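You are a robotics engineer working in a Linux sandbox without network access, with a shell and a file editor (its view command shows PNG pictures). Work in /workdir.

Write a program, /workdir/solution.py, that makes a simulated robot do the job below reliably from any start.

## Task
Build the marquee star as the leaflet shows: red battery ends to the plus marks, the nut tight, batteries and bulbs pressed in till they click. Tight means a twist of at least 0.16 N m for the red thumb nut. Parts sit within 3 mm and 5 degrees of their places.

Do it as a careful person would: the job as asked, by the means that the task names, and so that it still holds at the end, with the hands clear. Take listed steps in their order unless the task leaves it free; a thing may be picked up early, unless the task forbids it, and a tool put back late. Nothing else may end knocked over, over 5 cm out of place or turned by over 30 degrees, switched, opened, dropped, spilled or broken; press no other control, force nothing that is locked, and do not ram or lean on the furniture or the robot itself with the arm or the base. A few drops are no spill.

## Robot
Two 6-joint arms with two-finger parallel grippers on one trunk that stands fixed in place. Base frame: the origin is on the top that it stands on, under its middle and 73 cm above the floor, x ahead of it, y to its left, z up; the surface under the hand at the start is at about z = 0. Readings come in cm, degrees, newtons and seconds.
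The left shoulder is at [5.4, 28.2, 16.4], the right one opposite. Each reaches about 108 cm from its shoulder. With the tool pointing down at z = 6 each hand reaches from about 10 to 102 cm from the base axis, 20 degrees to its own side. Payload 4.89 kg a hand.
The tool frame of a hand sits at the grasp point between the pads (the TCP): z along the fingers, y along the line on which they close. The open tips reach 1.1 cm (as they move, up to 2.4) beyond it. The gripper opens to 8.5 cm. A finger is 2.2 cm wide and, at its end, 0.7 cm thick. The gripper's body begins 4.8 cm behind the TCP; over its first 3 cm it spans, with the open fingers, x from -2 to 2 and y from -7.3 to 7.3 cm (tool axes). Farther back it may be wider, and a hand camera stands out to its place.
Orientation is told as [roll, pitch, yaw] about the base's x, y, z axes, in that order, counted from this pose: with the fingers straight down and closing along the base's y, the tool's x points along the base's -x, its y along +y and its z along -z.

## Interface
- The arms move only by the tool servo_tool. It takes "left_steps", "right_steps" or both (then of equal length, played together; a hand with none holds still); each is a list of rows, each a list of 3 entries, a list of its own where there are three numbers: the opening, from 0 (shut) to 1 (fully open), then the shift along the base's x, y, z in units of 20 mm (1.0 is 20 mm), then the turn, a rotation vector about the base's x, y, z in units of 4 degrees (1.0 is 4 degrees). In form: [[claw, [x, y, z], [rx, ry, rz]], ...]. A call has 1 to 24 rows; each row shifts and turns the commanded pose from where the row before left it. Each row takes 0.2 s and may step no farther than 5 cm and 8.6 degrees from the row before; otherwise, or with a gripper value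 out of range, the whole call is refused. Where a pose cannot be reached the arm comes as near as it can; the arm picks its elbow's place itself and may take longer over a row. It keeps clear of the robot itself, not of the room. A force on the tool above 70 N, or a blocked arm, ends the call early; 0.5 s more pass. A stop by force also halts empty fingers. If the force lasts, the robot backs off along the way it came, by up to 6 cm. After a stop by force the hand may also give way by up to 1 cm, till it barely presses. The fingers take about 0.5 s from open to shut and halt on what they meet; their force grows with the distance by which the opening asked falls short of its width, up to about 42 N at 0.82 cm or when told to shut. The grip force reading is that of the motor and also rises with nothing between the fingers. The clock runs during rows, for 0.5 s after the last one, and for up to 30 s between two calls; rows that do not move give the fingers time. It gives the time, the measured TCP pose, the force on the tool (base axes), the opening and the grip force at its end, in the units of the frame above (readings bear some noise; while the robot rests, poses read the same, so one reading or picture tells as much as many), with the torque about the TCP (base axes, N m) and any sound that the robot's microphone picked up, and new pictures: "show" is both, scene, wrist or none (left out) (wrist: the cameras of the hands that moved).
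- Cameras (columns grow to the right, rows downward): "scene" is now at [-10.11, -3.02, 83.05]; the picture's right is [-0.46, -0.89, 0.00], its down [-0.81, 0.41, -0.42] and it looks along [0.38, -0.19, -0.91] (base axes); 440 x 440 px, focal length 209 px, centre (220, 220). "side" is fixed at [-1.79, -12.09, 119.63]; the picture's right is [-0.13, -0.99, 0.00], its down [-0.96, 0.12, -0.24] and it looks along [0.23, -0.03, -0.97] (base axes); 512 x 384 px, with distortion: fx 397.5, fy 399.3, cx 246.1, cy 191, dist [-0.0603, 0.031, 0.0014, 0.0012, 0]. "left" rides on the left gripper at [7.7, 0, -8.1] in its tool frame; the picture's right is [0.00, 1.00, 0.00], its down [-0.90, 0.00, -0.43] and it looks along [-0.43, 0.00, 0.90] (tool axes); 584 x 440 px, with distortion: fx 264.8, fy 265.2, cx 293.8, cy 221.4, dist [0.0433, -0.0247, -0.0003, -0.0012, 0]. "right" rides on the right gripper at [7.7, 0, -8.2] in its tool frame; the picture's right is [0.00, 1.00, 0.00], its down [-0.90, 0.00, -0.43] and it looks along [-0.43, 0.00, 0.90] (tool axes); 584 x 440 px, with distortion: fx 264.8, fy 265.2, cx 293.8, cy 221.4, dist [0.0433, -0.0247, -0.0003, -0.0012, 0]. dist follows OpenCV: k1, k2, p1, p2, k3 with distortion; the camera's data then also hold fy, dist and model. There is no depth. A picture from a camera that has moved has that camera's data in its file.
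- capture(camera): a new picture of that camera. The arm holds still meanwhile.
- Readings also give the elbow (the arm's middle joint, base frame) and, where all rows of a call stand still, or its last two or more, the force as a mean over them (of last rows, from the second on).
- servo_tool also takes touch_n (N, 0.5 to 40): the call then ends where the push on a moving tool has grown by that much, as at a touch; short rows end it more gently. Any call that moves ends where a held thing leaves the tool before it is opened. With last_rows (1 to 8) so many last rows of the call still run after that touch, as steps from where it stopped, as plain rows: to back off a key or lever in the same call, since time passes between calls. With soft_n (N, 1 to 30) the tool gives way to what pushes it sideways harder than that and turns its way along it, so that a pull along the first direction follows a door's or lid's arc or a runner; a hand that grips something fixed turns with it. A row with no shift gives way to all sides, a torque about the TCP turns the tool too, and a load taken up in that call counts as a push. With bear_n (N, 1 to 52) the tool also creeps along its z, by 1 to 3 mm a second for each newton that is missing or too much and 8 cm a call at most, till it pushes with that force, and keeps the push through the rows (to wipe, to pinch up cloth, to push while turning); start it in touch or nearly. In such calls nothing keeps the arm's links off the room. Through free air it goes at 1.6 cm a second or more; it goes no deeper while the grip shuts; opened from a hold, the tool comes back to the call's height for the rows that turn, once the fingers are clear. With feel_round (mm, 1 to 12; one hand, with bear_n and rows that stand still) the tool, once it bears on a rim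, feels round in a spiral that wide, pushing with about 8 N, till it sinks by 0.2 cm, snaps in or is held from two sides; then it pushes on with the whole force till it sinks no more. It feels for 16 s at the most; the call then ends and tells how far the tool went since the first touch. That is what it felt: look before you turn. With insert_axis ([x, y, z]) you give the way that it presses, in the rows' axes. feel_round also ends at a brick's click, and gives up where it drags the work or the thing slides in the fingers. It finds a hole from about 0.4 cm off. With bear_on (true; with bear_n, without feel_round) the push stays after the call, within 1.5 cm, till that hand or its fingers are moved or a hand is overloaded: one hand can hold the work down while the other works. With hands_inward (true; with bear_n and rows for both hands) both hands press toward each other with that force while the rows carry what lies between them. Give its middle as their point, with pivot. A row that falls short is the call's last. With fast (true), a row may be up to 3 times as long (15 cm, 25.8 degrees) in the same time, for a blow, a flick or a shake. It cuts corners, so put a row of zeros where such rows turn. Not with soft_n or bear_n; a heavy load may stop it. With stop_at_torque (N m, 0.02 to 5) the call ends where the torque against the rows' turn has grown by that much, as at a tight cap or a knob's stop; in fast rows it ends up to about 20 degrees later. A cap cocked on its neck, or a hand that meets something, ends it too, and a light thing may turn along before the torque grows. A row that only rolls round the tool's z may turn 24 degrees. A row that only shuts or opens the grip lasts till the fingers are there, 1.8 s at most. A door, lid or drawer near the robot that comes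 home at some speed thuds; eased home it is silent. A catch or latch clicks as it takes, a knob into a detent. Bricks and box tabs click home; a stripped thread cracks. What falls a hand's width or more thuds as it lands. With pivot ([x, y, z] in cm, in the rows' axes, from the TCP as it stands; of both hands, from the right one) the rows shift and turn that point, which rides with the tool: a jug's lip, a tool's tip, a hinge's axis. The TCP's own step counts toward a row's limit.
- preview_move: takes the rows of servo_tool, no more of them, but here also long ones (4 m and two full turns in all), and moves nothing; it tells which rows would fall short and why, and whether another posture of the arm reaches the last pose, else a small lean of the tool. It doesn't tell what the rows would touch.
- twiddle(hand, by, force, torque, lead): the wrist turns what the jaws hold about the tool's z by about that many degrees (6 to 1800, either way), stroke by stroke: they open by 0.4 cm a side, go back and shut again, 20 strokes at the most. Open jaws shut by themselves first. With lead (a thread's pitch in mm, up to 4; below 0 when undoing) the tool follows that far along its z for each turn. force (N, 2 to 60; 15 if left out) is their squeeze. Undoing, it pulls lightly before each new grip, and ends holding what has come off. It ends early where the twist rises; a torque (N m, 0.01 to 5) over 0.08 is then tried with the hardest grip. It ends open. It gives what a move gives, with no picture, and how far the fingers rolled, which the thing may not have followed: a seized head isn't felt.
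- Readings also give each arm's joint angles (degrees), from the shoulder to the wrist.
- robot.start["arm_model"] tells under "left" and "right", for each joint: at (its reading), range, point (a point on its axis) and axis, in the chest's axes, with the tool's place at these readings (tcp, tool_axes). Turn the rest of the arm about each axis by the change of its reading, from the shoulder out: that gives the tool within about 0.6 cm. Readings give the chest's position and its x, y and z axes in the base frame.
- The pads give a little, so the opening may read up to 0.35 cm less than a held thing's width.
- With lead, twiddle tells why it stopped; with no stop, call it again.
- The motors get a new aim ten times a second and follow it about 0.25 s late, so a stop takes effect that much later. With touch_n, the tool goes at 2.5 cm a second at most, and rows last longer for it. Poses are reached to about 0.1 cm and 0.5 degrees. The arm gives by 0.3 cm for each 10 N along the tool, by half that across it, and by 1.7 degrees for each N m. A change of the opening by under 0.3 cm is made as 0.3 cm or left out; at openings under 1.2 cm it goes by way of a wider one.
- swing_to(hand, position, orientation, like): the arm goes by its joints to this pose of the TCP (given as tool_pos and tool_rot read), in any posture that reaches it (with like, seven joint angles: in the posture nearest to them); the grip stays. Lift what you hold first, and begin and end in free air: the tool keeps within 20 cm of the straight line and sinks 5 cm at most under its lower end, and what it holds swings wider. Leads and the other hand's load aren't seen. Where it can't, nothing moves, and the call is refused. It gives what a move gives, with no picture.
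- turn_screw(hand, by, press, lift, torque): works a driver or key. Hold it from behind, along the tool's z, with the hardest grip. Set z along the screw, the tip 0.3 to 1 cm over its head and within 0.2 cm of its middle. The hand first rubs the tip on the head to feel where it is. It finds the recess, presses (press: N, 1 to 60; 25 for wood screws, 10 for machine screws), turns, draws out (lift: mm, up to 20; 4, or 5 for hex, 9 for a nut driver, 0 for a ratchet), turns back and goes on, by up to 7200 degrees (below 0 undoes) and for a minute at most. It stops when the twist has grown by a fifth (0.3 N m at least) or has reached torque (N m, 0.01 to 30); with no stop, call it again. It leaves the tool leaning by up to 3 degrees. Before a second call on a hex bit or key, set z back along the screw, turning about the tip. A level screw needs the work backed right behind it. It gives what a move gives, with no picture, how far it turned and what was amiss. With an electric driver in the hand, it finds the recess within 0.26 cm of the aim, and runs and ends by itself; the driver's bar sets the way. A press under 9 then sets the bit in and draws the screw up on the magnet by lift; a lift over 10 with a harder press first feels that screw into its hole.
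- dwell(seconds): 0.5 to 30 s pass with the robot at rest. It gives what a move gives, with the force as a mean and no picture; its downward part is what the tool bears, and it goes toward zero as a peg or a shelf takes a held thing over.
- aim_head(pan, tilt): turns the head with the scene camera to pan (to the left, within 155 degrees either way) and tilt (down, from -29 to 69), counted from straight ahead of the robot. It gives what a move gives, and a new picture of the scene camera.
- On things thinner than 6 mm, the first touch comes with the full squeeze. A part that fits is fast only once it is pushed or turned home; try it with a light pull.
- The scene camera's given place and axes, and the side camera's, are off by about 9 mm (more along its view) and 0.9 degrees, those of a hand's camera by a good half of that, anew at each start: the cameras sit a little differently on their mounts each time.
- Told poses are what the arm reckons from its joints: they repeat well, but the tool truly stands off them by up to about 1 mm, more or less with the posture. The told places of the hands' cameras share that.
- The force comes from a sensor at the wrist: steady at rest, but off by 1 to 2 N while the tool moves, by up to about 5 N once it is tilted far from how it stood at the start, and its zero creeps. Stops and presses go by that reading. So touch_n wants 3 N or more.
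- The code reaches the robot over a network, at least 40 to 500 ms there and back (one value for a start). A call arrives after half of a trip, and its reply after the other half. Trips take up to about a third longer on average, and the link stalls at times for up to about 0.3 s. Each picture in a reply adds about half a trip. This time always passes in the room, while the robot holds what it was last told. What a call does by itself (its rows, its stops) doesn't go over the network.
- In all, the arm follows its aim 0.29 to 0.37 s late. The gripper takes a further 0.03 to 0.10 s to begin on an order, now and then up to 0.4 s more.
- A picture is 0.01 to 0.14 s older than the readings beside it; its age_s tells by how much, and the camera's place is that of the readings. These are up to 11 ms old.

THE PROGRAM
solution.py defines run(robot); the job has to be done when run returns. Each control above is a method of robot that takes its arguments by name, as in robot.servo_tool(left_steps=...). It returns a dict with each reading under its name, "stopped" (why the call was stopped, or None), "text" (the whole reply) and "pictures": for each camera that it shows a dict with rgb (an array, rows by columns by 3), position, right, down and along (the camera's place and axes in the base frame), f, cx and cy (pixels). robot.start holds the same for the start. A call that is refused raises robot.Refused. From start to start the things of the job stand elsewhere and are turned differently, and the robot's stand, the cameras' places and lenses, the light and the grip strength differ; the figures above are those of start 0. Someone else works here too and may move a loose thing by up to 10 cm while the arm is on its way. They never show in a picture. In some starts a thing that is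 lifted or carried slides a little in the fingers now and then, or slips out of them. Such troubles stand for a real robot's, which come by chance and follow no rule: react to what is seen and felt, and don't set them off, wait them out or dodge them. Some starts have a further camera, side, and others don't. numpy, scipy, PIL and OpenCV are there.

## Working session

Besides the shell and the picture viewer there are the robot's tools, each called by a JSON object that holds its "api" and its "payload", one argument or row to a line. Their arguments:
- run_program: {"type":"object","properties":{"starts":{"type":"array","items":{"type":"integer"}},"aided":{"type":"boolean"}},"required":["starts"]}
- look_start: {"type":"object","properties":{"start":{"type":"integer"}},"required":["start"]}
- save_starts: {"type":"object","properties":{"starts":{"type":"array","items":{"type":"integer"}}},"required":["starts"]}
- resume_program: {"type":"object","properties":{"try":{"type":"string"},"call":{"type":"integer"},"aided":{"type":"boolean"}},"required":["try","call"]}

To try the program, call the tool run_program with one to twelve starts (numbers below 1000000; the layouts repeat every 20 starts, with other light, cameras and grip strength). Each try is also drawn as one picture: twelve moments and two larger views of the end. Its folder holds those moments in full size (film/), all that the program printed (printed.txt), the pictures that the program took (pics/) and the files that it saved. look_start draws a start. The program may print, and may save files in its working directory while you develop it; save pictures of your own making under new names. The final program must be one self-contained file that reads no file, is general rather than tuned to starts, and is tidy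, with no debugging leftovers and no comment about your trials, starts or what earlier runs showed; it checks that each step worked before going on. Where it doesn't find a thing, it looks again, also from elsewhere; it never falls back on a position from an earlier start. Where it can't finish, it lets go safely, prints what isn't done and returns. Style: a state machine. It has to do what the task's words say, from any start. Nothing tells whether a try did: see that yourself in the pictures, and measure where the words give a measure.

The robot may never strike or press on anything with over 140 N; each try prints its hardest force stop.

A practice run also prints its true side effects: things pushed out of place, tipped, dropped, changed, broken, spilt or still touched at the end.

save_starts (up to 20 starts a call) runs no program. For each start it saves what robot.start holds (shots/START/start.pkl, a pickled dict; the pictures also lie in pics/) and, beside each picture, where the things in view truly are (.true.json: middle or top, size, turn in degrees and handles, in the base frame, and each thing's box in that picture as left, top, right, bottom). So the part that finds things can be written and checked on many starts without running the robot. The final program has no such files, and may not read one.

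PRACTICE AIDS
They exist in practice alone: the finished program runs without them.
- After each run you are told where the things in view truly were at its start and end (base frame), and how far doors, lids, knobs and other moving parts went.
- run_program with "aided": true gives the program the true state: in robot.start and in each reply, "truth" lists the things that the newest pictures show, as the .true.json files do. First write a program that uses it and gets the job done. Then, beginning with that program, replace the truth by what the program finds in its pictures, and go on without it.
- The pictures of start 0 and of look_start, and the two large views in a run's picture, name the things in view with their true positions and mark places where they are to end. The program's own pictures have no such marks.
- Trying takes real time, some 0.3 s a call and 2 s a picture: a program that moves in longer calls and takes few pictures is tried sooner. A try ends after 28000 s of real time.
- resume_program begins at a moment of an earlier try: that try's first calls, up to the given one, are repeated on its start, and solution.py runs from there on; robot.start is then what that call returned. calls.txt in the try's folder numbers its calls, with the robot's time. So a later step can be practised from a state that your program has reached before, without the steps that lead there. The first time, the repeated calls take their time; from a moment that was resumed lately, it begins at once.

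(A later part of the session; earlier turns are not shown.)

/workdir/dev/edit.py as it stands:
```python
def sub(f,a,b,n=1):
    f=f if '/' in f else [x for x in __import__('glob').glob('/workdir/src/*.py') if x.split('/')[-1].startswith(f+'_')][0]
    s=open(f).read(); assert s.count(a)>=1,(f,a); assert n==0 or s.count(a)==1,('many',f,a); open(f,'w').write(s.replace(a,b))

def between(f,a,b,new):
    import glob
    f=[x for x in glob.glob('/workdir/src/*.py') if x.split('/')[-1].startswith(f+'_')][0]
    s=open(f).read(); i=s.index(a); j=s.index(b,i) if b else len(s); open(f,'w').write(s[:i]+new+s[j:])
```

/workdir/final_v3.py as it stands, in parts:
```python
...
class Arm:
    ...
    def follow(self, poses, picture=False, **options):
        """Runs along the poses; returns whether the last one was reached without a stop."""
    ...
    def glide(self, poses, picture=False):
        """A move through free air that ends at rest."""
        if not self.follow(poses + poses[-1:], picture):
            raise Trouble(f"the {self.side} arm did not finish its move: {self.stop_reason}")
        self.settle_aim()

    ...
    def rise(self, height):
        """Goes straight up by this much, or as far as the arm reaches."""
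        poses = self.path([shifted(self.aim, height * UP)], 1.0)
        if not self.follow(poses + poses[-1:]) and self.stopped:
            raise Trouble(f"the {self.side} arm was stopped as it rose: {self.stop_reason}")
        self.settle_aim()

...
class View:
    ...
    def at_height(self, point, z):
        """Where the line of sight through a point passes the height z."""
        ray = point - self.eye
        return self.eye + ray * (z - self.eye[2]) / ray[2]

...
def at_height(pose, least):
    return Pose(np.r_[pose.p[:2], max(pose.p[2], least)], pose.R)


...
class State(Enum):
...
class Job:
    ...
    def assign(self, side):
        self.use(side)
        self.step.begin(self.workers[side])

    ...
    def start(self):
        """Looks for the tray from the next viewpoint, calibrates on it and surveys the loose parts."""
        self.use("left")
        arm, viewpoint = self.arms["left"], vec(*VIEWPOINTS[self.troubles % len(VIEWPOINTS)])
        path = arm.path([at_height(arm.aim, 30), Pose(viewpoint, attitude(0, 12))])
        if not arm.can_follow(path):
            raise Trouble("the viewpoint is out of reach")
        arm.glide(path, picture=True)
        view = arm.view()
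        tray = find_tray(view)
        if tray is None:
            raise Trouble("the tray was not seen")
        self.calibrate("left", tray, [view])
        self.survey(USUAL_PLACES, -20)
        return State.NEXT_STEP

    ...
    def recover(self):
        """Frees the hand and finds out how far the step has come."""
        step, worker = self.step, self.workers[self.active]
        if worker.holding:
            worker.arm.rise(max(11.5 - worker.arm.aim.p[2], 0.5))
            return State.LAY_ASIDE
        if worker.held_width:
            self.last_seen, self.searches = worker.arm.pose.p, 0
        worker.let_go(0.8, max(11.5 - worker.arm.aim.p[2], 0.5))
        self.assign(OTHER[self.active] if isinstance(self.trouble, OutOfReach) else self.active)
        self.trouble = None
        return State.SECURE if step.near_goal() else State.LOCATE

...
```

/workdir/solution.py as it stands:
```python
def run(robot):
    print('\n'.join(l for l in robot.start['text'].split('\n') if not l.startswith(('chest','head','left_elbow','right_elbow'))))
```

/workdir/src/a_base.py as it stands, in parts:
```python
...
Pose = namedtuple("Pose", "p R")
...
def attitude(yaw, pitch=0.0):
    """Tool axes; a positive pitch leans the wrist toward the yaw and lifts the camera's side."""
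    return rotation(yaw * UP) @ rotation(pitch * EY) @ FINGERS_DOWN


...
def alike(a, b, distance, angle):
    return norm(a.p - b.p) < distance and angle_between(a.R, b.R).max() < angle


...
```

```bash
cd /workdir; cp final_v3.py solution.py; cp -r src src_bak35; cat > dev/e.py <<'E'
from edit import *
sub('b','''        """A move through free air that ends at rest."""
        if not self.follow(poses + poses[-1:], picture):
''','''        """A move through free air that ends at rest. At the end of its reach the arm may fall a little short."""
        if not self.follow(poses + poses[-1:], picture) and (self.stopped or not alike(self.pose, poses[-1], 1.0, 3)):
''')
sub('i','''        path = arm.path([at_height(arm.aim, 30), Pose(viewpoint, attitude(0, 12))])
''','''        if arm.aim.p[2] < 29:
            arm.rise(30 - arm.aim.p[2])
        path = arm.path([Pose(viewpoint, attitude(0, 12))])
''')
sub('i','''        step, worker = self.step, self.workers[self.active]
        if worker.holding:
            worker.arm.rise(max(11.5''','''        step, worker = self.step, self.workers.get(self.active)
        if worker is None:
            self.assign(step.side)
            return State.LOCATE
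        if worker.holding:
            worker.arm.rise(max(11.5''')
E
cd dev && python e.py; cd ..; cat src/a_base.py | sed -n 1,125p; cat build.sh; ls dev
```

```text
"""Builds the marquee star: batteries, keeper, face, rosette, nut, red bulbs, gold bulbs.

Lengths are in cm, angles in degrees, forces in newtons.
"""
from collections import namedtuple
from dataclasses import dataclass
from enum import Enum
from functools import cached_property
from itertools import product

import cv2
import numpy as np
from scipy.optimize import least_squares
from scipy.spatial.distance import cdist
from scipy.spatial.transform import Rotation

# ---------------------------------------------------------------- geometry

EX, EY, UP = np.eye(3)
FINGERS_DOWN = np.diag([-1.0, 1.0, -1.0])
Pose = namedtuple("Pose", "p R")


class Trouble(Exception):
    """A step did not go as it should; the state machine decides what follows."""


class OutOfReach(Trouble):
    """This arm cannot get there; the other one may."""


def vec(*values):
    return np.array(values, float)


def norm(v):
    return np.linalg.norm(v, axis=-1)


def unit(v):
    return v / (norm(v)[..., None] + 1e-12)


def wrap(angle, period=360.0):
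    return (angle + period / 2) % period - period / 2


def rotation(vector):
    return Rotation.from_rotvec(vector, degrees=True).as_matrix()


def rotation_vector(R):
    return Rotation.from_matrix(R).as_rotvec(degrees=True)


def angle_between(a, b):
    return np.degrees(np.arccos(np.clip(np.sum(unit(a) * unit(b), -1), -1, 1)))


def swing(a, b):
    """The smallest rotation vector that takes direction a to direction b."""
    return unit(np.cross(a, b)) * angle_between(a, b)


def bearing(v):
    return np.degrees(np.arctan2(v[1], v[0]))


def direction(yaw, rise=0.0):
    yaw, rise = np.broadcast_arrays(np.radians(yaw), np.radians(rise))
    return np.stack([np.cos(yaw) * np.cos(rise), np.sin(yaw) * np.cos(rise), np.sin(rise)], -1)


def attitude(yaw, pitch=0.0):
    """Tool axes; a positive pitch leans the wrist toward the yaw and lifts the camera's side."""
    return rotation(yaw * UP) @ rotation(pitch * EY) @ FINGERS_DOWN


def lean_and_yaw(R):
    lean = swing(-UP, R[:, 2])
    return lean, bearing(rotation(-lean) @ -R[:, 0])


def shifted(pose, shift):
    return Pose(pose.p + shift, pose.R)


def alike(a, b, distance, angle):
    return norm(a.p - b.p) < distance and angle_between(a.R, b.R).max() < angle


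def circle(centre, radius, count, start=0.0):
    return centre + radius * direction(start + np.linspace(0, 360, count, endpoint=False))


def line(a, b, step):
    return np.linspace(a, b, int(norm(np.subtract(b, a)) / step) + 2)


# ---------------------------------------------------------------- the kit

BOARD_TOP, TRAY_FLOOR, SOCKET_TOP, FACE_TOP, WALL_TOP, STUD_TOP = 0.9, 1.3, 3.3, 3.7, 3.9, 7.2
SOCKETS = np.vstack([circle(SOCKET_TOP * UP, r, 5) for r in (5.59, 9.385)])
POSTS = circle(SOCKET_TOP * UP, 5.5, 5, 36)
PLUS_MARKS = np.array([[2.08, -3.55, TRAY_FLOOR], [-2.08, -3.55, TRAY_FLOOR]])


def star_outline(tip, notch, z, step):
    corners = [r * direction(36.0 * k) + z * UP for k, r in zip(range(11), [tip, notch] * 6)]
    return np.vstack([line(a, b, step)[:-1] for a, b in zip(corners, corners[1:])])


@dataclass
class Frame:
    """A place and a turn about the vertical."""
    origin: np.ndarray
    yaw: float

    def to_base(self, points):
        return self.origin + np.asarray(points, float) @ rotation(self.yaw * UP).T

    def from_base(self, points):
        return (np.asarray(points, float) - self.origin) @ rotation(self.yaw * UP)


#!/bin/bash
cd /workdir
if [ "$1" = final ]; then cat src/*.py > solution.py; else cat src/*.py dev/devtail.py $2 > solution.py; fi
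python -m py_compile solution.py && (python -m pyflakes solution.py 2>/dev/null | head)
a.py
ba.py
c2.py
c3.py
c4.py
c5.py
c6.py
c7.py
c8.py
cams.py
common.py
data.py
devtail.py
e.py
edit.py
ex_collect.py
ex_park.py
exbase.py
grid.py
lib.py
logtail.py
m1.py
m2.py
m3.py
m4.py
m5.py
mont.py
moved.py
probe.py
q_left.npy
q_right.npy
recal.py
rect.py
resume.py
roll.py
show.sh
t1.py
t10.py
t11.py
t12.py
t13.py
t14.py
t2.py
t20.py
t21.py
t22.py
t23.py
t24.py
t25.py
t26.py
t27.py
t28.py
t29.py
t3.py
t4.py
t5.py
t6.py
t7.py
t8.py
t9.py
truths.py
undefined.py
```

```bash
cd /workdir; cat dev/devtail.py | head -80; ./build.sh; wc -l solution.py
```

```text
# ---- development logging
import pickle, time, traceback
np.set_printoptions(suppress=True, precision=2, linewidth=170)
_out=[]; _say=print
def print(*a):
    s=' '.join(str(x) for x in a); _out.append(s)
    if not s.startswith((' ','==','CAL','CHECK','FACE','FIND','PARTS')): _say(s[:200])
LOG=[]; TAG=['']; ROB=[None]
class Logged:
    def __init__(s,r):
        s._r=r; s.start=r.start; s.Refused=r.Refused; s.n=0; s.truth=r.start.get('truth'); s.t=0; ROB[0]=s
    def __getattr__(s,name):
        f=getattr(s._r,name)
        def call(**kw):
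            try: rep=f(**kw)
            except s.Refused as e:
                print('    REFUSED',name,str(e)[:200]); raise
            s.n+=1
            light={k:v for k,v in rep.items() if k!='pictures'}
            light['pictures']={c:{a:b for a,b in p.items() if a!='rgb'} for c,p in rep.get('pictures',{}).items()}
            LOG.append((s.n,TAG[0],name,kw,light))
            s.t=rep.get('t',s.t)
            if rep.get('truth'): s.truth=rep['truth']
            extra=[l for l in rep['text'].split('\n') if not l.startswith(('left_','right_','chest','head','t:','stops so','left joints','right joints','every row'))]
            side='right' if 'right_steps' in kw else 'left'
            opts={k:v for k,v in kw.items() if k in('touch_n','bear_n','feel_round','stop_at_torque')}
            if name=='preview_move':
                if extra: print(f'    [{s.n}] no:',' | '.join(extra)[:110])
            elif extra or opts or (name=='servo_tool' and len(kw[side+'_steps'])==1):
                print(f'    [{s.n} {s.t}]',opts or name[:7],rep.get(side+'_tool_pos'),'F',rep.get(side+'_wrist_force'),'w',rep.get(side+'_grip_width'),' | '.join(extra)[:300].replace("the force on the tool changed by as much as was asked; the commanded pose now lies on the row's line, as far along as the tool got",'touch'))
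            return rep
        return call
def rep(a,tag=''): print(f'  {tag} [{a.robot.n}]',a.pose.p,a.reading('tool_rot'),'F',a.reading('wrist_force'),'M',a.reading('moment'),'w',a.width,a.reading('gripper_force'))
NAMES={'keeper':'battery keeper','battery':'teal battery','nut':'red thumb nut','rosette':'glitter rosette','red bulb':'red bulb','gold bulb':'gold bulb','face':'star face'}
def truth_of(p):
    T=[t for t in ROB[0].truth or [] if t['name']==NAMES[p.kind]]
    if not T: return ''
    c=p.at(-1.2) if p.kind in BULBS else p.centre
    t=min(T,key=lambda t:norm(c-t['centre']))
    return f"true {t['centre']} err {c-t['centre']} tilt {t.get('tilt')} yaw {t['yaw']} z {t.get('foot_top_z')}"
def _wrap_state(name):
    f=getattr(Job,name)
    def g(self):
        TAG[0]=f"{self.step.name if self.step else ''}:{name}"
        if name!='next_step': print(f'== {TAG[0]} [{ROB[0].n} {ROB[0].t}]')
        r=f(self)
        if name=='locate' and self.step.kind!='face' and r is State.TAKE: p=self.step.part; print('  part',p.centre,p.axis,round(p.score,2),truth_of(p))
        if name=='check': print('  goal',self.step.goal.centre,truth_of(self.step.goal))
        return r
    setattr(Job,name,g)
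for _s in State:
    if _s is not State.END: _wrap_state(_s.name.lower())
_lih=Worker.look_in_hand
def look_in_hand(self,view):
    b=self.held; _lih(self,view); h=self.held; p=h.carried(self.arm.pose)
    print(f'  inhand [{ROB[0].n}]',h.centre,h.axis,'moved',h.centre-b.centre,round(angle_between(h.axis,b.axis),1),'s',round(h.score,2),'lean,yaw',norm(lean_and_yaw(self.arm.pose.R)[0]).round(),lean_and_yaw(self.arm.pose.R)[1].round(),truth_of(p))
    LOG.append((ROB[0].n,'inhand','note',{'before':(b.kind,b.centre,b.axis),'after':(h.centre,h.axis,h.score)},{'pictures':{}}))
Worker.look_in_hand=look_in_hand
def _after(cls,name,show):
    f=getattr(cls,name)
    def g(self,*a,**k):
        r=f(self,*a,**k); print(show(self,r,*a)); return r
    setattr(cls,name,g)
_after(Step,'touch_top',lambda s,r:f'CHECK top {s.name} {r}')
_after(KeeperStep,'askew',lambda s,r:f'CHECK askew {r}')
_after(FaceStep,'measure',lambda s,r,*a:f'FACE {r and (r.p,rotation_vector(r.R))}')
_after(Job,'calibrate',lambda s,r,side,*a:f'CAL {side} {s.arms[side].mount} {s.bench.star}')
_after(Job,'survey',lambda s,r,*a:f'PARTS {sorted(p.kind[:3] for p in s.bench.loose)}')
_after(Bench,'track',lambda s,r,*a:f'  TRACK {s.tray.from_base(s.star.origin)} {s.star.yaw-s.tray.yaw:.2f}')
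RESUME=None; STATES={}; STOP_AFTER=None
def _dump(job):
    P=lambda L:[(p.kind,p.centre,p.axis,p.score) for p in L]
    STATES[ROB[0].n]=dict(model=ROB[0].start['arm_model'],left=len(job.steps),active=job.active,
        arms={s:(a.mount,a.gains,tuple(a.aim),a.aim_weight,a.opening) for s,a in job.arms.items()},
        benches={s:((w.bench.tray.origin,w.bench.tray.yaw),(w.bench.star.origin,w.bench.star.yaw),P(w.bench.loose),P(w.bench.fitted),w.bench.face_on) for s,w in job.workers.items()})
_ns=Job.next_step
def next_step(self):
    _dump(self); print(f'== next [{ROB[0].n}]')
2001 solution.py
```

{"api": "run_program", "payload": {
  "starts": [317,328]
}}

```text
start 317: the program ran to its end; ended at 1438 s after 496 calls; force stops 0; side effects: none; picture: runs/042_start317/film.png
truly, at the start (base frame, cm): battery keeper middle [25.2, 15.5, 1.9], turned -90.0 degrees; star face middle [34.1, -59.8, 1.8], turned -60.0 degrees; glitter rosette middle [47.6, 3.0, 1.4], turned -140.0 degrees; teal battery middle [25.6, 9.7, 1.6], turned -9.0 degrees; teal battery middle [22.2, 19.8, 1.6], turned 0.0 degrees; red thumb nut middle [48.0, 28.8, 0.7], turned 132.0 degrees; red bulb middle [44.7, -3.8, 1.8], turned 91.0 degrees; red bulb middle [28.8, 21.7, 0.9], turned 49.0 degrees; red bulb middle [15.5, -1.5, 0.9], turned -111.0 degrees; red bulb middle [51.2, 15.1, 1.8], turned 44.0 degrees; red bulb middle [18.4, 6.7, 0.9], turned 169.0 degrees; gold bulb middle [45.2, 9.8, 1.8], turned 18.0 degrees; gold bulb middle [37.4, 25.6, 0.9], turned 62.0 degrees; gold bulb middle [43.5, 26.2, 0.9], turned 72.0 degrees; gold bulb middle [31.9, 4.5, 1.8], turned 157.0 degrees; gold bulb middle [26.5, 26.3, 0.9], turned 141.0 degrees
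truly, at the end (base frame, cm): battery keeper middle [33.2, -21.9, 3.0], turned -90.0 degrees; star face middle [34.4, -22.0, 4.2], turned -91.0 degrees; glitter rosette middle [33.2, -21.8, 5.5], turned -172.0 degrees; teal battery middle [31.1, -21.9, 2.1], turned -90.0 degrees; teal battery middle [35.3, -22.0, 2.1], turned -92.0 degrees; red thumb nut middle [33.2, -21.9, 6.6], turned 11.0 degrees; red bulb middle [28.7, -18.5, 4.0], turned 61.0 degrees; red bulb middle [35.0, -16.6, 4.0], turned 103.0 degrees; red bulb middle [28.6, -25.1, 4.0], turned -146.0 degrees; red bulb middle [34.8, -27.3, 4.0], turned 90.0 degrees; red bulb middle [38.8, -22.0, 4.0], turned 148.0 degrees; gold bulb middle [25.5, -27.3, 4.0], turned 71.0 degrees; gold bulb middle [35.9, -30.9, 4.0], turned 90.0 degrees; gold bulb middle [25.7, -16.2, 4.0], turned 106.0 degrees; gold bulb middle [36.3, -13.0, 4.0], turned 53.0 degrees; gold bulb middle [42.6, -22.1, 4.0], turned 31.0 degrees
The star is built.
real 2302 sim 1437.6 calls 496 left [] 0

start 328: the program ran to its end; ended at 494 s after 241 calls; force stops 1, the hardest at 83 N; side effects: none; picture: runs/042_start328/film.png
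truly, at the start (base frame, cm): battery keeper middle [20.2, 5.5, 1.9], turned -90.0 degrees; star face middle [24.9, -64.4, 1.8], turned 95.0 degrees; glitter rosette middle [45.9, 8.2, 1.4], turned 87.0 degrees; teal battery middle [28.4, 3.2, 1.6], turned 154.0 degrees; teal battery middle [14.9, 2.9, 1.6], turned -92.0 degrees; red thumb nut middle [38.2, 1.5, 1.6], turned 20.0 degrees; red bulb middle [37.6, -7.0, 1.8], turned 37.0 degrees; red bulb middle [22.5, 14.2, 0.9], turned 85.0 degrees; red bulb middle [47.5, -6.8, 1.8], turned 63.0 degrees; red bulb middle [14.1, -1.4, 1.3], turned 120.0 degrees; red bulb middle [41.2, -10.1, 1.8], turned -62.0 degrees; gold bulb middle [36.7, 10.8, 1.3], turned 136.0 degrees; gold bulb middle [44.4, -2.7, 1.8], turned 26.0 degrees; gold bulb middle [44.1, 2.8, 1.8], turned -28.0 degrees; gold bulb middle [29.7, 13.9, 0.9], turned 58.0 degrees; gold bulb middle [13.1, -15.3, 0.9], turned -159.0 degrees
truly, at the end (base frame, cm): battery keeper middle [39.9, 20.0, 0.2], turned -130.0 degrees; star face middle [24.9, -64.4, 1.8], turned 95.0 degrees; glitter rosette middle [45.9, 8.2, 1.4], turned 87.0 degrees; teal battery middle [30.3, -32.0, 2.1], turned -91.0 degrees; teal battery middle [26.1, -32.0, 2.1], turned -90.0 degrees; red thumb nut middle [38.2, 1.5, 1.6], turned 20.0 degrees; red bulb middle [37.6, -7.0, 1.8], turned 37.0 degrees; red bulb middle [22.5, 14.2, 0.9], turned 85.0 degrees; red bulb middle [47.5, -6.8, 1.8], turned 63.0 degrees; red bulb middle [14.1, -1.5, 1.3], turned 132.0 degrees; red bulb middle [41.2, -10.1, 1.8], turned -62.0 degrees; gold bulb middle [36.7, 10.9, 1.3], turned 137.0 degrees; gold bulb middle [44.4, -2.7, 1.8], turned 26.0 degrees; gold bulb middle [44.1, 2.8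, 1.8], turned -28.0 degrees; gold bulb middle [29.7, 13.9, 0.9], turned 58.0 degrees; gold bulb middle [13.1, -15.3, 0.9], turned -159.0 degrees
keeper: the right arm was stopped as it rose: the held thing left the tool
keeper: the left arm was stopped as it rose: the held thing left the tool
Not done: keeper, star face, rosette, thumb nut, red bulb 1, red bulb 2, red bulb 3, red bulb 4, red bulb 5, gold bulb 1, gold bulb 2, gold bulb 3, gold bulb 4, gold bulb 5
real 680 sim 494.3 calls 241 left ['keeper'] 14
```

```bash
cd /workdir; awk '/== next/{c++} c>=3' runs/042_start328/log.txt | cut -c1-330 | head -120
```

```text
== next [103]
== keeper:locate [103 191.6]
  part [20.27  5.53  1.76] [ 1. -0.  0.] 0.67 
== keeper:take [106 197.6]
    [110 205.0] {'touch_n': 4.0} [20.3, 5.54, 3.7] F [-0.3, -0.5, 0.2] w 3.28 
    [111 206.1] servo_t [20.3, 5.5, 3.75] F [-0.3, -1.1, 2.3] w 1.8 
== keeper:pull_off [111 206.1]
    [115 218.7] {'touch_n': 4.0} [20.29, -18.94, 3.35] F [-2.8, -0.7, 18.0] w 0.61 stopped in row 18 (right hand): the force on the tool passed its limit at 83 N (the readings are from after the stop); the commanded pose is now the measured one
    [116 220.2] {'bear_n': 35} [20.19, -18.98, 3.28] F [-7.8, -5.7, 34.3] w 0.0 
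    [118 223.8] servo_t [20.21, -19.0, 5.12] F [0.2, 0.6, -0.3] w 0.0 stopped in row 4 (right hand): the held thing left the tool; the commanded pose is now the measured one
keeper: the right arm was stopped as it rose: the held thing left the tool
== keeper:recover [118 223.8]
== keeper:lay_aside [119 226.1]
    [122 235.9] {'touch_n': 3.0} [40.01, 20.0, 3.02] F [-0.5, -0.1, 0.3] w 1.8 
    [123 237.0] {'touch_n': 3.0} [40.0, 19.98, 2.46] F [-0.3, 0.7, -0.1] w 1.8 
    [124 238.1] servo_t [39.99, 19.98, 2.45] F [-0.3, 0.3, -0.2] w 2.63 
== keeper:locate [125 240.1]
  part [40.12 20.13  0.13] [ 0.76 -0.65  0.  ] 0.77 
== keeper:take [128 244.1]
    [132 253.6] {'touch_n': 4.0} [40.17, 20.06, 1.84] F [-0.7, -0.2, 0.0] w 7.24 
    [133 255.3] servo_t [40.18, 20.07, 1.94] F [-1.0, 0.0, 3.2] w 5.8 
== keeper:lift [133 255.3]
    [134 257.0] servo_t [40.11, 20.08, 7.11] F [0.0, -0.9, 0.1] w 0.0 stopped in row 6 (left hand): the held thing left the tool; the commanded pose is now the measured one
keeper: the left arm was stopped as it rose: the held thing left the tool
== keeper:recover [134 257.0]
    [135 258.2] servo_t [40.11, 20.09, 7.11] F [0.0, -0.5, -0.5] w 0.79 
== keeper:locate [136 260.1]
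== keeper:search [136 260.1]
PARTS ['gol', 'gol', 'gol', 'gol', 'gol', 'kee', 'nut', 'red', 'red', 'red', 'red', 'ros']
== keeper:locate [142 269.1]
  part [40.65 19.02  0.15] [-0.41  0.91 -0.  ] 0.74 
== keeper:take [145 277.8]
    [149 287.4] {'touch_n': 4.0} [40.7, 19.01, 1.92] F [-0.4, 0.2, 0.4] w 7.2 
    [150 289.1] servo_t [40.68, 19.03, 1.98] F [-0.2, -0.4, -0.6] w 5.8 
== keeper:lift [150 289.1]
== keeper:lay_aside [151 291.2]
    [155 304.1] {'touch_n': 3.0} [40.06, 20.05, 2.5] F [-0.3, -0.4, 0.4] w 5.8 
    [156 305.2] {'touch_n': 3.0} [40.08, 20.04, 2.02] F [-0.2, -0.2, 0.5] w 5.8 
    [157 306.3] servo_t [40.07, 20.05, 2.01] F [-0.5, -0.6, 0.2] w 6.62 
== keeper:locate [158 308.2]
  part [40.28 20.21  0.12] [-0.77  0.64  0.  ] 0.77 
== keeper:take [161 314.5]
    [165 324.0] {'touch_n': 4.0} [40.29, 20.19, 1.85] F [-0.7, -0.4, 0.7] w 7.24 
    [166 325.7] servo_t [40.27, 20.2, 1.95] F [-0.9, 0.2, 3.0] w 5.8 
== keeper:lift [166 325.7]
== keeper:lay_aside [167 327.8]
    [171 341.3] {'touch_n': 3.0} [40.09, 19.97, 2.46] F [-0.4, -0.6, 0.0] w 5.8 
    [172 342.8] {'touch_n': 3.0} [40.11, 19.96, 2.12] F [0.0, -0.2, 0.8] w 5.8 stopped in row 2 (left hand): touch
    [173 343.9] servo_t [40.04, 20.04, 2.1] F [0.0, -0.2, 0.2] w 6.62 
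== keeper:locate [174 345.7]
  part [40.29 20.09  0.16] [-0.76  0.65  0.  ] 0.77 
== keeper:take [177 351.9]
    [181 361.4] {'touch_n': 4.0} [40.3, 20.06, 1.92] F [0.2, -0.1, 0.2] w 7.24 
    [182 363.1] servo_t [40.29, 20.06, 1.97] F [-0.1, 0.2, 0.0] w 5.8 
== keeper:lift [182 363.1]
== keeper:lay_aside [183 365.2]
    [187 378.7] {'touch_n': 3.0} [40.05, 20.04, 2.46] F [-1.0, 0.2, 0.1] w 5.8 
    [188 379.8] {'touch_n': 3.0} [40.08, 20.05, 1.97] F [-0.2, 0.4, 0.2] w 5.8 
    [189 381.0] servo_t [40.08, 20.05, 1.97] F [-0.5, -0.2, 0.1] w 6.62 
== keeper:locate [190 382.9]
  part [40.21 20.16  0.11] [ 0.77 -0.64  0.  ] 0.77 
== keeper:take [193 389.1]
    [197 398.6] {'touch_n': 4.0} [40.27, 20.14, 1.85] F [0.3, 0.4, 0.6] w 7.24 
    [198 400.4] servo_t [40.28, 20.17, 1.95] F [-1.2, 0.0, 3.3] w 5.8 
== keeper:lift [198 400.4]
== keeper:lay_aside [199 402.5]
    [202 410.4] {'touch_n': 3.0} [40.04, 19.99, 2.43] F [-0.2, 0.2, 0.6] w 5.8 
    [203 411.5] {'touch_n': 3.0} [40.07, 19.99, 2.0] F [0.0, -0.9, 0.4] w 5.8 
    [204 412.6] servo_t [40.07, 19.99, 1.99] F [-0.4, -0.7, 0.4] w 6.62 
== keeper:locate [205 414.6]
  part [40.03 19.87  0.15] [-0.76  0.65 -0.  ] 0.76 
== keeper:take [208 420.8]
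    [212 430.2] {'touch_n': 4.0} [40.0, 19.81, 1.79] F [-0.6, 0.3, 0.4] w 7.24 
    [213 432.0] servo_t [40.01, 19.81, 1.95] F [-1.0, 0.2, 3.8] w 5.8 
== keeper:lift [213 432.0]
== keeper:lay_aside [214 434.1]
    [218 447.6] {'touch_n': 3.0} [40.03, 20.05, 2.41] F [-0.1, 0.4, 0.3] w 5.8 
    [219 449.1] {'touch_n': 3.0} [40.05, 20.05, 1.94] F [0.0, -0.2, 0.3] w 5.8 stopped in row 2 (left hand): touch
    [220 450.2] servo_t [40.05, 20.05, 1.94] F [-0.5, -0.4, 0.5] w 6.62 
== keeper:locate [221 452.1]
  part [40.17 20.14  0.13] [ 0.77 -0.64  0.  ] 0.77 
== keeper:take [224 458.4]
    [228 467.8] {'touch_n': 4.0} [40.13, 20.08, 1.91] F [0.3, 0.3, 0.0] w 7.24 
    [229 469.5] servo_t [40.13, 20.08, 1.95] F [-0.9, 0.3, 2.9] w 5.8 
== keeper:lift [229 469.5]
== keeper:lay_aside [230 471.7]
    [233 479.4] {'touch_n': 3.0} [40.01, 19.95, 2.51] F [-0.3, -0.5, 0.2] w 5.8 
    [234 480.5] {'touch_n': 3.0} [39.95, 19.99, 2.03] F [0.0, -0.3, -0.1] w 5.8 
    [235 481.6] servo_t [39.97, 19.98, 2.04] F [-0.4, -0.5, -0.2] w 6.62 
== keeper:finish [236 483.6]
    [237 484.5] servo_t [39.98, 19.95, 5.99] F [0.0, -0.4, -0.9] w 7.45 
Not done: keeper, star face, rosette, thumb nut, red bulb 1, red bulb 2, red bulb 3, red bulb 4, red bulb 5, gold bulb 1, gold bulb 2, gold bulb 3, gold bulb 4, gold bulb 5
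```

View /workdir/runs/042_start328/film.png

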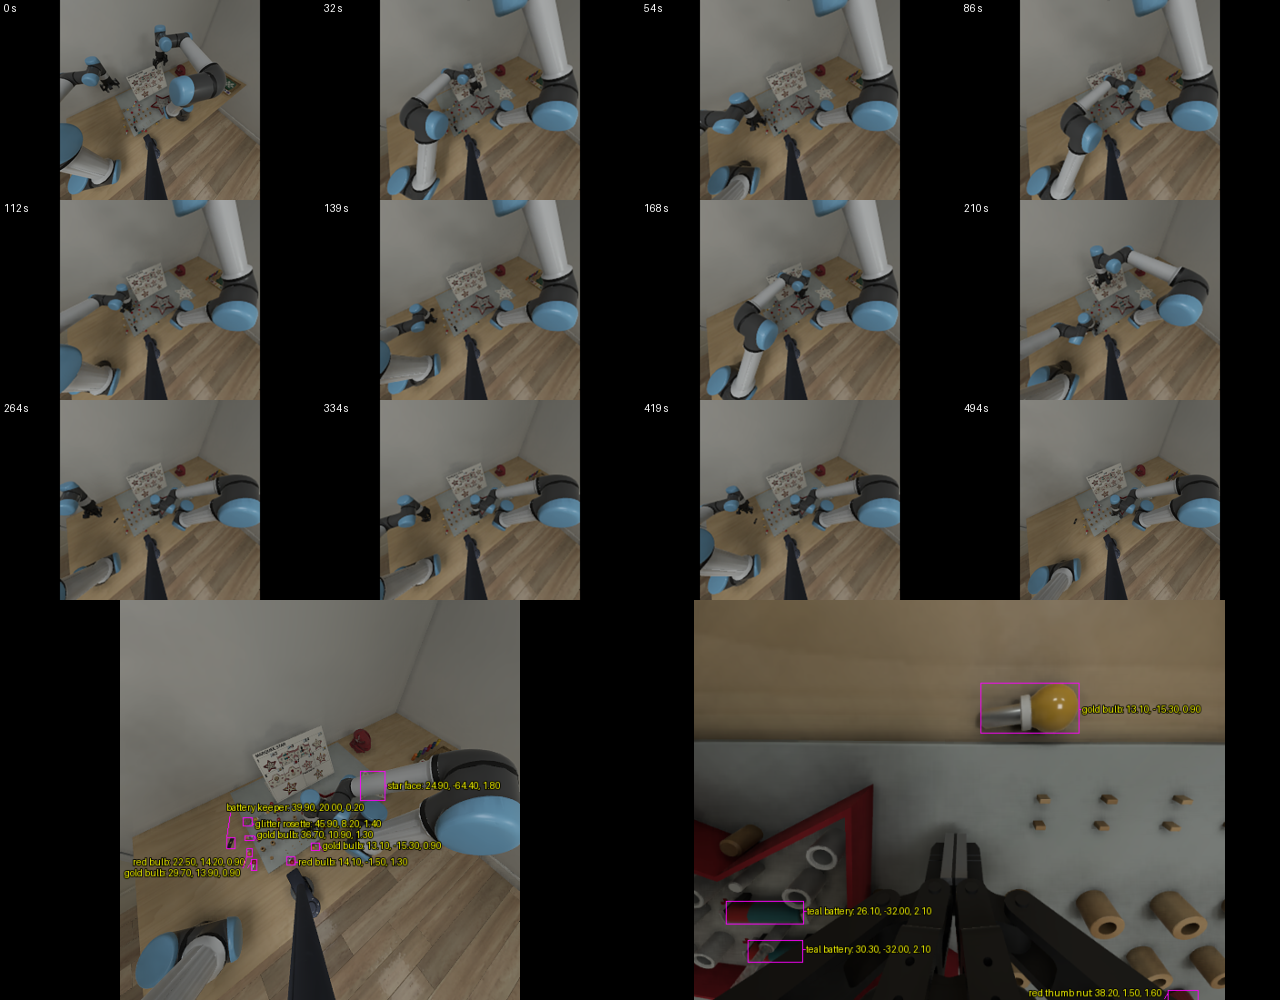

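```bash
cd /workdir; for f in runs/*/log.txt; do grep -A3 "keeper:pull_off" $f | grep -E "touch_n|bear_n" | cut -c1-150 | sed "s|^|${f:5:14} |" | head -2; done | tail -70
```

```text
020_start33/lo     [104 216.9] {'touch_n': 4.0} [25.15, -9.01, 3.31] F [1.0, 0.3, 0.9] w 0.0 stopped in row 18 (right hand): touch
020_start33/lo     [105 218.5] {'bear_n': 35} [25.15, -9.01, 3.3] F [-5.9, -5.7, 33.5] w 0.0 
022_start58/lo     [95 209.7] {'touch_n': 4.0} [25.22, -13.88, 3.28] F [-0.1, -0.3, 0.8] w 0.0 stopped in row 19 (right hand): touch
022_start58/lo     [96 211.5] {'bear_n': 35} [25.22, -13.87, 3.28] F [-7.5, -5.3, 33.7] w 0.0 
022_start59/lo     [98 178.0] {'touch_n': 4.0} [25.22, -19.07, 3.27] F [0.6, -0.3, -0.2] w 0.0 stopped in row 19 (right hand): touch
022_start59/lo     [99 179.5] {'bear_n': 35} [25.22, -19.06, 3.26] F [-8.4, -4.6, 34.1] w 0.0 
022_start60/lo     [97 218.7] {'touch_n': 4.0} [20.04, -14.0, 3.31] F [0.6, 0.1, 1.0] w 0.0 stopped in row 19 (right hand): touch
022_start60/lo     [98 220.5] {'bear_n': 35} [20.04, -14.0, 3.31] F [-6.9, -6.3, 35.4] w 0.0 
022_start62/lo     [119 241.2] {'touch_n': 4.0} [25.07, -18.94, 3.3] F [-2.0, -0.9, 6.0] w 0.0 stopped in row 19 (right hand): touch
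022_start62/lo     [120 242.8] {'bear_n': 35} [25.06, -18.94, 3.3] F [-8.3, -4.0, 32.6] w 0.0 
022_start63/lo     [126 238.7] {'touch_n': 4.0} [25.29, -18.94, 3.29] F [0.0, -0.8, -0.4] w 0.0 stopped in row 18 (right hand): touch
022_start63/lo     [127 240.2] {'bear_n': 35} [25.29, -18.94, 3.29] F [-8.2, -5.4, 34.2] w 0.0 
022_start65/lo     [100 220.1] {'touch_n': 4.0} [25.16, 1.09, 3.28] F [0.9, -0.3, 0.9] w 0.0 stopped in row 18 (right hand): touch
022_start65/lo     [101 221.7] {'bear_n': 35} [25.16, 1.1, 3.28] F [-5.2, -8.5, 36.3] w 0.0 
022_start67/lo     [84 203.9] {'touch_n': 4.0} [25.07, -8.99, 3.29] F [-0.2, -0.1, 0.5] w 0.0 stopped in row 19 (right hand): touch
022_start67/lo     [85 205.7] {'bear_n': 35} [25.07, -8.99, 3.29] F [-7.2, -6.2, 35.3] w 0.0 
022_start68/lo     [117 219.2] {'touch_n': 4.0} [20.18, -18.9, 3.29] F [-0.6, 0.4, 1.0] w 0.0 stopped in row 18 (right hand): touch
022_start68/lo     [118 220.8] {'bear_n': 35} [20.18, -18.9, 3.29] F [-8.1, -5.3, 33.8] w 0.0 
022_start69/lo     [110 224.4] {'touch_n': 4.0} [25.22, -8.97, 3.34] F [-0.5, -0.1, 1.4] w 0.0 stopped in row 19 (right hand): touch
022_start69/lo     [111 225.9] {'bear_n': 35} [25.22, -8.96, 3.34] F [-7.4, -6.3, 34.0] w 0.0 
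022_start73/lo     [85 210.5] {'touch_n': 4.0} [25.14, -8.82, 3.3] F [0.0, 0.0, 0.9] w 0.0 stopped in row 19 (right hand): touch
022_start73/lo     [86 212.3] {'bear_n': 35} [25.14, -8.82, 3.29] F [-6.8, -6.5, 35.8] w 0.0 
022_start75/lo     [85 202.2] {'touch_n': 4.0} [25.33, -8.96, 3.29] F [0.2, 0.7, 1.1] w 0.0 stopped in row 18 (right hand): touch
022_start75/lo     [86 203.9] {'bear_n': 35} [25.33, -8.96, 3.29] F [-6.5, -5.4, 33.0] w 0.0 
022_start79/lo     [98 194.8] {'touch_n': 4.0} [25.17, -18.91, 3.32] F [-0.1, -0.2, 1.0] w 0.0 stopped in row 19 (right hand): touch
022_start79/lo     [99 196.4] {'bear_n': 35} [25.17, -18.91, 3.32] F [-8.3, -4.4, 32.1] w 0.0 
024_start101/l     [198 363.5] {'touch_n': 4.0} [25.34, -9.13, 3.27] F [0.3, -0.4, 1.1] w 0.0 stopped in row 19 (right hand): touch
024_start101/l     [199 365.0] {'bear_n': 35} [25.33, -9.12, 3.27] F [-7.7, -6.8, 35.8] w 0.0 
024_start110/l     [86 184.5] {'touch_n': 4.0} [25.31, -9.01, 3.33] F [0.3, -0.2, 0.2] w 0.0 stopped in row 18 (right hand): touch
024_start110/l     [87 186.1] {'bear_n': 35} [25.31, -9.01, 3.33] F [-7.0, -6.8, 35.6] w 0.0 
042_start317/l     [85 212.2] {'touch_n': 4.0} [25.14, -8.99, 3.31] F [0.9, 0.3, 0.6] w 0.0 stopped in row 19 (right hand): touch
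042_start317/l     [86 214.1] {'bear_n': 35} [25.14, -8.99, 3.31] F [-6.0, -6.0, 32.6] w 0.0 
042_start328/l     [115 218.7] {'touch_n': 4.0} [20.29, -18.94, 3.35] F [-2.8, -0.7, 18.0] w 0.61 stopped in row 18 (right hand): the force on the tool passed its li
042_start328/l     [116 220.2] {'bear_n': 35} [20.19, -18.98, 3.28] F [-7.8, -5.7, 34.3] w 0.0 
```

```bash
cd /workdir; cat src/f_grasp.py; sed -n 1,195p src/e_bench.py
```

```text
# ---------------------------------------------------------------- grasps

Grasp = namedtuple("Grasp", "pose width cost")


def grasp_at(point, R, width, aside, height, cost):
    """The grasp that has the point between the pads, aside from their middle and this far over the tips."""
    return Grasp(Pose(point - R @ vec(aside, 0, tip_reach(width) - height), R), width, cost)


def heading_and_rise(axis):
    return bearing(axis), 90 - angle_between(axis, UP)


def fitting_grasps(part):
    """Grasps from which the part can go straight to its place."""
    (heading, rise), width = heading_and_rise(part.axis), WIDTHS[part.kind]
    if part.kind in BULBS:
        for slant, turn in product((26, 30, 34), (0, -7, 7)):
            if 20 < 90 - rise - slant < 53:
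                yield grasp_at(part.centre, attitude(heading + turn, 90 - rise - slant), width, -0.4, 0.6,
                               abs(slant - 30) / 50 + abs(turn) / 70)
    elif part.kind == "battery":
        for way, end in product((1, -1), (1, -1)):
            pitch = 12 * end - rise
            yield grasp_at(part.at(1.7 * end), attitude(heading + 90 * (1 - way), way * pitch), width, 0, 0.35,
                           abs(pitch) / 100 + 0.2 * (way < 0))
    elif part.kind == "keeper":
        for turn, along in product((0, 180), (0, -1.7, 1.7)):
            raised = part.centre[2] > 1.5 and along == 0
            yield grasp_at(part.at(along), attitude(heading + turn), width, 0, 0.4 if raised else 0.12, abs(along) / 4)
    elif rise > 77:
        for yaw in range(0, 360, 10):
            yield grasp_at(part.centre, attitude(yaw), width, 0, 0.3, 0)


def shifting_grasps(part):
    """Grasps that will do for taking the part to a clear place.

    A hold is: the place along the part, the width there, the turn of the hand, and the place on the pads.
    """
    (heading, rise), width = heading_and_rise(part.axis), WIDTHS[part.kind]
    if part.kind in BULBS:
        holds = [*product([0], [width], np.add.outer((0, 180), range(-40, 41, 10)).flat, (-0.8, -0.4, 0, 0.4, 0.8),
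                          (0.6, 0.2)),
                 *product([-2.1], [1.72], (0, 180), [0], [0.4]),
                 *product((-2.85, -3.3, -3.9), [1.0], (0, 180), [0], [0.3]),
                 *product([-1.2], [4.7], (90, 270), (-0.6, 0, 0.6), [0.55])]
    elif part.kind in DISCS:
        holds = product([0], [width], range(0, 360, 10 if rise > 77 else 180), (-0.5, 0, 0.5), (0.3, 0))
    else:
        heights, length = ((0.45, 0.2), 5.0) if part.kind == "battery" else ([0.12], 5.8)
        holds = [*product((-2, -1, 0, 1, 2), [width], (0, 180), [0], heights),
                 *product([0], [length], (90, 270), (-0.7, -0.35, 0, 0.35, 0.7), heights[:1])]
    leans = np.vstack([0 * UP, circle(0 * UP, 18, 4 if part.kind in BULBS + ("battery",) else 0, heading)])
    for (along, width, turn, aside, height), lean in product(holds, leans):
        cost = norm(lean) / 120 + abs(aside) / 5 + abs(along) / 12 + 0.15 * (height < 0.25) + 0.3 * (width > 4.5)
        grasp = grasp_at(part.at(along), rotation(lean) @ attitude(heading + turn), width, aside, height, cost)
        if part.kind not in BULBS or along or hand_gap(grasp.pose, width, part.balls) > -0.03:
            yield grasp


def seat_poses(held, goal):
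    """Tool poses that put the held part at the goal."""
    if goal.kind in BULBS + DISCS:
        upright = rotation(swing(FINGERS_DOWN @ held.axis, UP)) @ FINGERS_DOWN
        attitudes = [rotation(yaw * UP) @ upright for yaw in range(0, 360, 15)]
    else:
        attitudes = []
        for axis in [goal.axis] + [-goal.axis] * (goal.kind == "keeper"):
            R = attitude(bearing(axis) - bearing(FINGERS_DOWN @ held.axis))
            attitudes.append(rotation(swing(R @ held.axis, axis)) @ R)
    return [Pose(goal.centre - R @ held.centre, R) for R in attitudes]


# ---------------------------------------------------------------- the bench round the tray (tray's frame)

BOARD_LOW, BOARD_HIGH = vec(-13.55, -42.0, -9.0), vec(42.0, 42.0, BOARD_TOP)
LEAFLET_FOOT, LEAFLET_HALF, LEAFLET_RISE, ROOM_WALL = 18.8, 21.0, 29.7 * direction(0, 60.5), 43.5
CUPS = np.array([(-2.02 + 6.05 * i, 17.4 + 5.45 * j, 0) for i in range(2) for j in range(5)])
PINS = np.array([(x, y, 0) for x in (-10.2, -8.4) for y in (18.1, 22.0, 25.9, 29.8)])
KEEPER_PEG = vec(-7.95, 37.5, 0)
MAST_FOOT = 7.0     # so near the base frame's origin, the cameras see the robot itself


def columns(feet, heights, radius):
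    return balls(np.reshape(feet, (-1, 1, 3)) * (EX + EY) + np.outer(heights, UP), radius)


FIXTURES = np.vstack([
    columns(CUPS, [1.5, 2.1], 1.1), columns([circle(cup, 0.75, 8) for cup in CUPS], [2.85], 0.36),
    columns(PINS, [1.3, 1.8], 0.33), columns(KEEPER_PEG, [1.3, 2.0, 2.6], 0.45),
    columns(circle(0 * UP, 7.5, 5, 36), [1.7, 2.6], 0.65),
    balls([line(foot, foot + LEAFLET_RISE, 1.3) for foot in
           line(vec(LEAFLET_FOOT + 0.9, -20.3, BOARD_TOP), vec(LEAFLET_FOOT + 0.9, 20.3, BOARD_TOP), 1.3)], 1.0)])
WALL_AND_STUD = np.vstack([columns(star_outline(13.6, 6.55, 0, 0.45), [2.0, 2.9, WALL_TOP - 0.25], 0.25),
                           columns(0 * UP, np.arange(3.6, STUD_TOP, 0.47), 0.32)])
TRAY_INSIDE = np.vstack([
    columns([circle(socket, 0.6, 6) for socket in SOCKETS], [2.0, SOCKET_TOP - 0.28], 0.28),
    columns(POSTS, [2.0, SOCKET_TOP - 0.4], 0.4), columns(0 * UP, [1.7, 2.3, 2.9], 0.45),
    columns([(x + side, y, 0) for x in (-2.03, 2.03) for side in (-0.9, 0.9) for y in (-1.85, -1.55, 1.55, 1.85)],
            [1.6, 2.0], 0.17),
    columns([(x + side, y, 0) for x in (-2.03, 2.03) for side in (-0.4, 0, 0.4) for y in (-2.8, 2.8)],
            [1.9, 2.5], 0.17)])
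FACE_BOSS = columns(circle(0 * UP, 1.05, 12), [FACE_TOP + 0.4, FACE_TOP + 1.05], 0.35)

# The gripper as boxes: x from and to, y from and to (from the pad's face or the middle), height over the tips.
FINGER_BOXES = np.array([(-1.1, 1.1, 0, 0.75, 0, 3.8), (-0.8, 0.8, 0, 1.4, 1.2, 3.8),
                         (-1.35, 1.35, 0, 2.2, 3.0, 4.0), (-1.4, 1.4, 0, 3.1, 3.8, 5.5)])
BODY_BOXES = np.array([(-2.0, 2.0, 1.0, 7.0, 5.3, 10), (-2.0, 2.0, -1, 7.0, 7.0, 10),
                       (-5.7, 3.9, -1, 3.9, 10, 24), (3.9, 10.0, -1, 4.5, 9.5, 14)])


def hand_boxes(opening):
    """Middles and half sizes of the boxes of one half of the gripper, in the tool's frame."""
    boxes = np.vstack([FINGER_BOXES + opening / 2 * vec(0, 0, 1, 1, 0, 0), BODY_BOXES]).reshape(-1, 3, 2)
    boxes[:, 2] = np.where(np.arange(len(boxes)) < len(boxes) - 3, tip_reach(opening), 2.4)[:, None] - boxes[:, 2]
    return boxes.mean(2), np.ptp(boxes, axis=2) / 2


def box_distance(offset, half):
    beyond = np.abs(offset) - half
    return norm(np.maximum(beyond, 0)) + np.minimum(beyond.max(-1), 0)


def hand_gap(pose, opening, things):
    """The least distance between the gripper and a set of balls (3 at the most)."""
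    middles, halves = hand_boxes(opening)
    local = (things[:, :3] - pose.p) @ pose.R
    local[:, 1] = np.abs(local[:, 1])
    near = box_distance(local - vec(2, 0, -10), vec(8, 8, 13)) < 4
    return (box_distance(local[near, None] - middles, halves).min(1) - things[near, 3]).min(initial=3.0)


def inside_star(points, tip=13.4, notch=6.4):
    turn = np.radians(np.abs(wrap(np.degrees(np.arctan2(points[..., 1], points[..., 0])), 72)))
    reach = np.hypot(points[..., 0], points[..., 1])
    edge = notch * direction(36) - tip * EX
    return (reach * np.cos(turn) - tip) * edge[1] - reach * np.sin(turn) * edge[0] < 0


class Bench:
    """What stands on the table: the board with its fixtures, the loose parts and the fitted ones."""

    def __init__(self, tray):
        self.tray, self.star, self.loose, self.fitted, self.face_on = tray, tray, [], [], False

    def track(self, views):
        """The star has some play between the board's pins: finds it anew by the rims of its open sockets."""
        rims = SOCKETS + self.face_on * (FACE_TOP - SOCKET_TOP) * UP
        rims = [rim for rim in rims if all(norm(self.star.from_base(part.centre) - rim) > 2.5 for part in self.fitted)]
        found = [(view, rim, find_ring(view, view.ink if self.face_on else view.white, self.star.to_base(rim), 0.6))
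                 for view in views for rim in rims]
        found = [entry for entry in found if entry[2] is not None]

        def moved(q):
            return Frame(self.star.origin + q * (EX + EY), self.star.yaw + q[2])

        def misfit(q):
            return np.concatenate([view.project(moved(q).to_base(rim)) - pixel for view, rim, pixel in found]
                                  + [q * (1.0, 1.0, 0.3)])

        q = least_squares(misfit, np.zeros(3), loss="soft_l1").x
        self.star = moved(q)

    def height_over_ground(self, points, margin=0.0):
        """The distance from the table, the star or the board; the board is taken to be wider by the margin."""
        local = self.tray.from_base(points)
        board = box_distance(local - (BOARD_LOW + BOARD_HIGH) / 2, (BOARD_HIGH - BOARD_LOW) / 2 + margin * (EX + EY))
        star = np.where(inside_star(local), local[..., 2] - (FACE_TOP if self.face_on else TRAY_FLOOR), np.inf)
        return np.minimum(np.minimum(local[..., 2], board), star)

    def ground(self, point):
        local = self.tray.from_base(point)
        if inside_star(local):
            return FACE_TOP if self.face_on else TRAY_FLOOR
        return BOARD_TOP if np.all((BOARD_LOW < local)[:2] & (local < BOARD_HIGH)[:2]) else 0.0

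    def off_star(self, point):
        return not inside_star(self.tray.from_base(point), 16.0, 7.4)

    def unrest(self, kind, centres, axes):
        """How far poses are from lying at rest: as low as may be, but not in the ground."""
        points = body(kind, centres, axes)
        gap = (self.height_over_ground(points) - BODIES[kind][:, 3]).min(-1)
        return 0.12 * (points[..., 2].mean(-1) - gap) + 0.08 * np.abs(gap) + 0.2 * np.maximum(-gap - 0.15, 0)

    def leaflet_hides(self, view, point):
        eye, point = self.tray.from_base([view.eye, point])
        normal = unit(np.cross(EY, LEAFLET_RISE))
        near, far = (np.array([eye, point]) - vec(LEAFLET_FOOT, 0, BOARD_TOP)) @ normal
        return near * far < 0 and abs((eye + (point - eye) * near / (near - far))[1]) < LEAFLET_HALF + 0.5

    def showing(self, place, views):
        return [view for view in views if view.sees(place, 2.5) and not self.leaflet_hides(view, place)]

    def obstacles(self, skip=None):
        fixed = [(self.tray, FIXTURES), (self.star, WALL_AND_STUD),
                 (self.star, FACE_BOSS if self.face_on else TRAY_INSIDE)]
        parts = [part.balls for part in self.loose + self.fitted if part is not skip]
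        return np.vstack([balls(frame.to_base(things[:, :3]), things[:, 3]) for frame, things in fixed] + parts)

    def clearance(self, arm, poses, opening, skip=None, held=None):
        """For each pose, the room left round the hand, the wrist and a held part (3 at the most).

        Room under the fingertips counts threefold, since heights are known best.
        """
        things = self.obstacles(skip)
        middles, halves = hand_boxes(opening)
        corners = (middles[:, None] + halves[:, None] * np.array(list(product((-1, 1), repeat=3)))).reshape(-1, 3)
        corners = np.vstack([corners, corners * (1, -1, 1)])
        room = []
        for pose in poses:
            centre, across, axis = arm.wrist(pose)
            own = balls([centre - back * axis - aside * arm.inward * across
                         for back, aside in ((-1, 0), (5, 0), (11, 0), (10, 6.5), (10, 13))], 5.8)
            if held:
                own = np.vstack([own, held.carried(pose).balls])
            gaps = [hand_gap(pose, opening, things),
                    (cdist(things[:, :3], own[:, :3]) - things[:, 3:] - own[:, 3]).min()]
            own = np.vstack([own, balls(pose.p + corners @ pose.R.T, 0.0)])
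            gaps.append(3 * (self.height_over_ground(own[:, :3], 0.15) - own[:, 3]).min())
            gaps.append((ROOM_WALL - self.tray.from_base(own[:, :3])[:, 0] - own[:, 3]).min())
            room.append(min(gaps))
        return np.array(room)

    def identify(self, kind, place, views):
        """The part of this kind that lies at the place, or None."""
        views = sorted(self.showing(place, views), key=lambda view: norm(view.eye - place))[:3]
        if not views:
            return None

        def unrest(*pose):
            return self.unrest(*pose) * (3 if len(views) == 1 else 1)

        axis, turn = (UP, 0.3) if kind in DISCS else (0 * UP, 1.0)
        first = fit_part(Part(kind, place, axis), views, 0.7, turn, unrest, 14)
        second = fit_part(Part(kind, first.centre, axis), views, 0.12 if kind in BULBS else 0.5, turn, unrest, 14)
        part = fit_part(max(first, second, key=lambda p: p.score), views, 0.15, 0.25, unrest, 14)
        if kind in DISCS and angle_between(part.axis, UP) < 15:
            flat = fit_part(Part(kind, part.centre, UP), views, 0.15, 0.0, unrest, 14)
            part = flat if flat.score > part.score - 0.06 else part
        return part if part.score > LEAST_SCORE[kind] else None

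    def update(self, views, wanted, stray=None):
        """Brings the list of loose parts up to date, at the wanted places that the views show.

        On the star itself only a stray part of the kind named is looked for.
        """
        def examined(kind, place):
            return wanted(place) and norm(place[:2]) > MAST_FOOT and (kind == stray or self.off_star(place))

        self.loose = [part for part in self.loose
                      if not (examined(part.kind, part.centre) and self.showing(part.centre, views))]
        for colour, size, kinds in SIGNS:
            spots = [(view, spot) for view in views for spot in view.spots(getattr(view, colour), size, 1.7)]
            tried = []
            for view, spot in sorted(spots, key=lambda s: norm(s[0].eye - s[1])):
                spot = view.at_height(spot, self.ground(view.at_height(spot, FACE_TOP)) + 0.9)
                known = self.loose + self.fitted
                taken = [part.balls for part in known] + tried
                if self.leaflet_hides(view, spot) or any((norm(b[:, :3] - spot) - b[:, 3]).min() < 0.3 for b in taken):
                    continue
                tried.append(balls(spot, 0.3))
                parts = [self.identify(kind, spot, views) for kind in kinds if examined(kind, spot)]
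                best = max(filter(None, parts), key=lambda part: part.score, default=None)
                if best and all(norm(best.centre - other.centre) > 1.3 for other in known):
                    self.loose.append(best)
```

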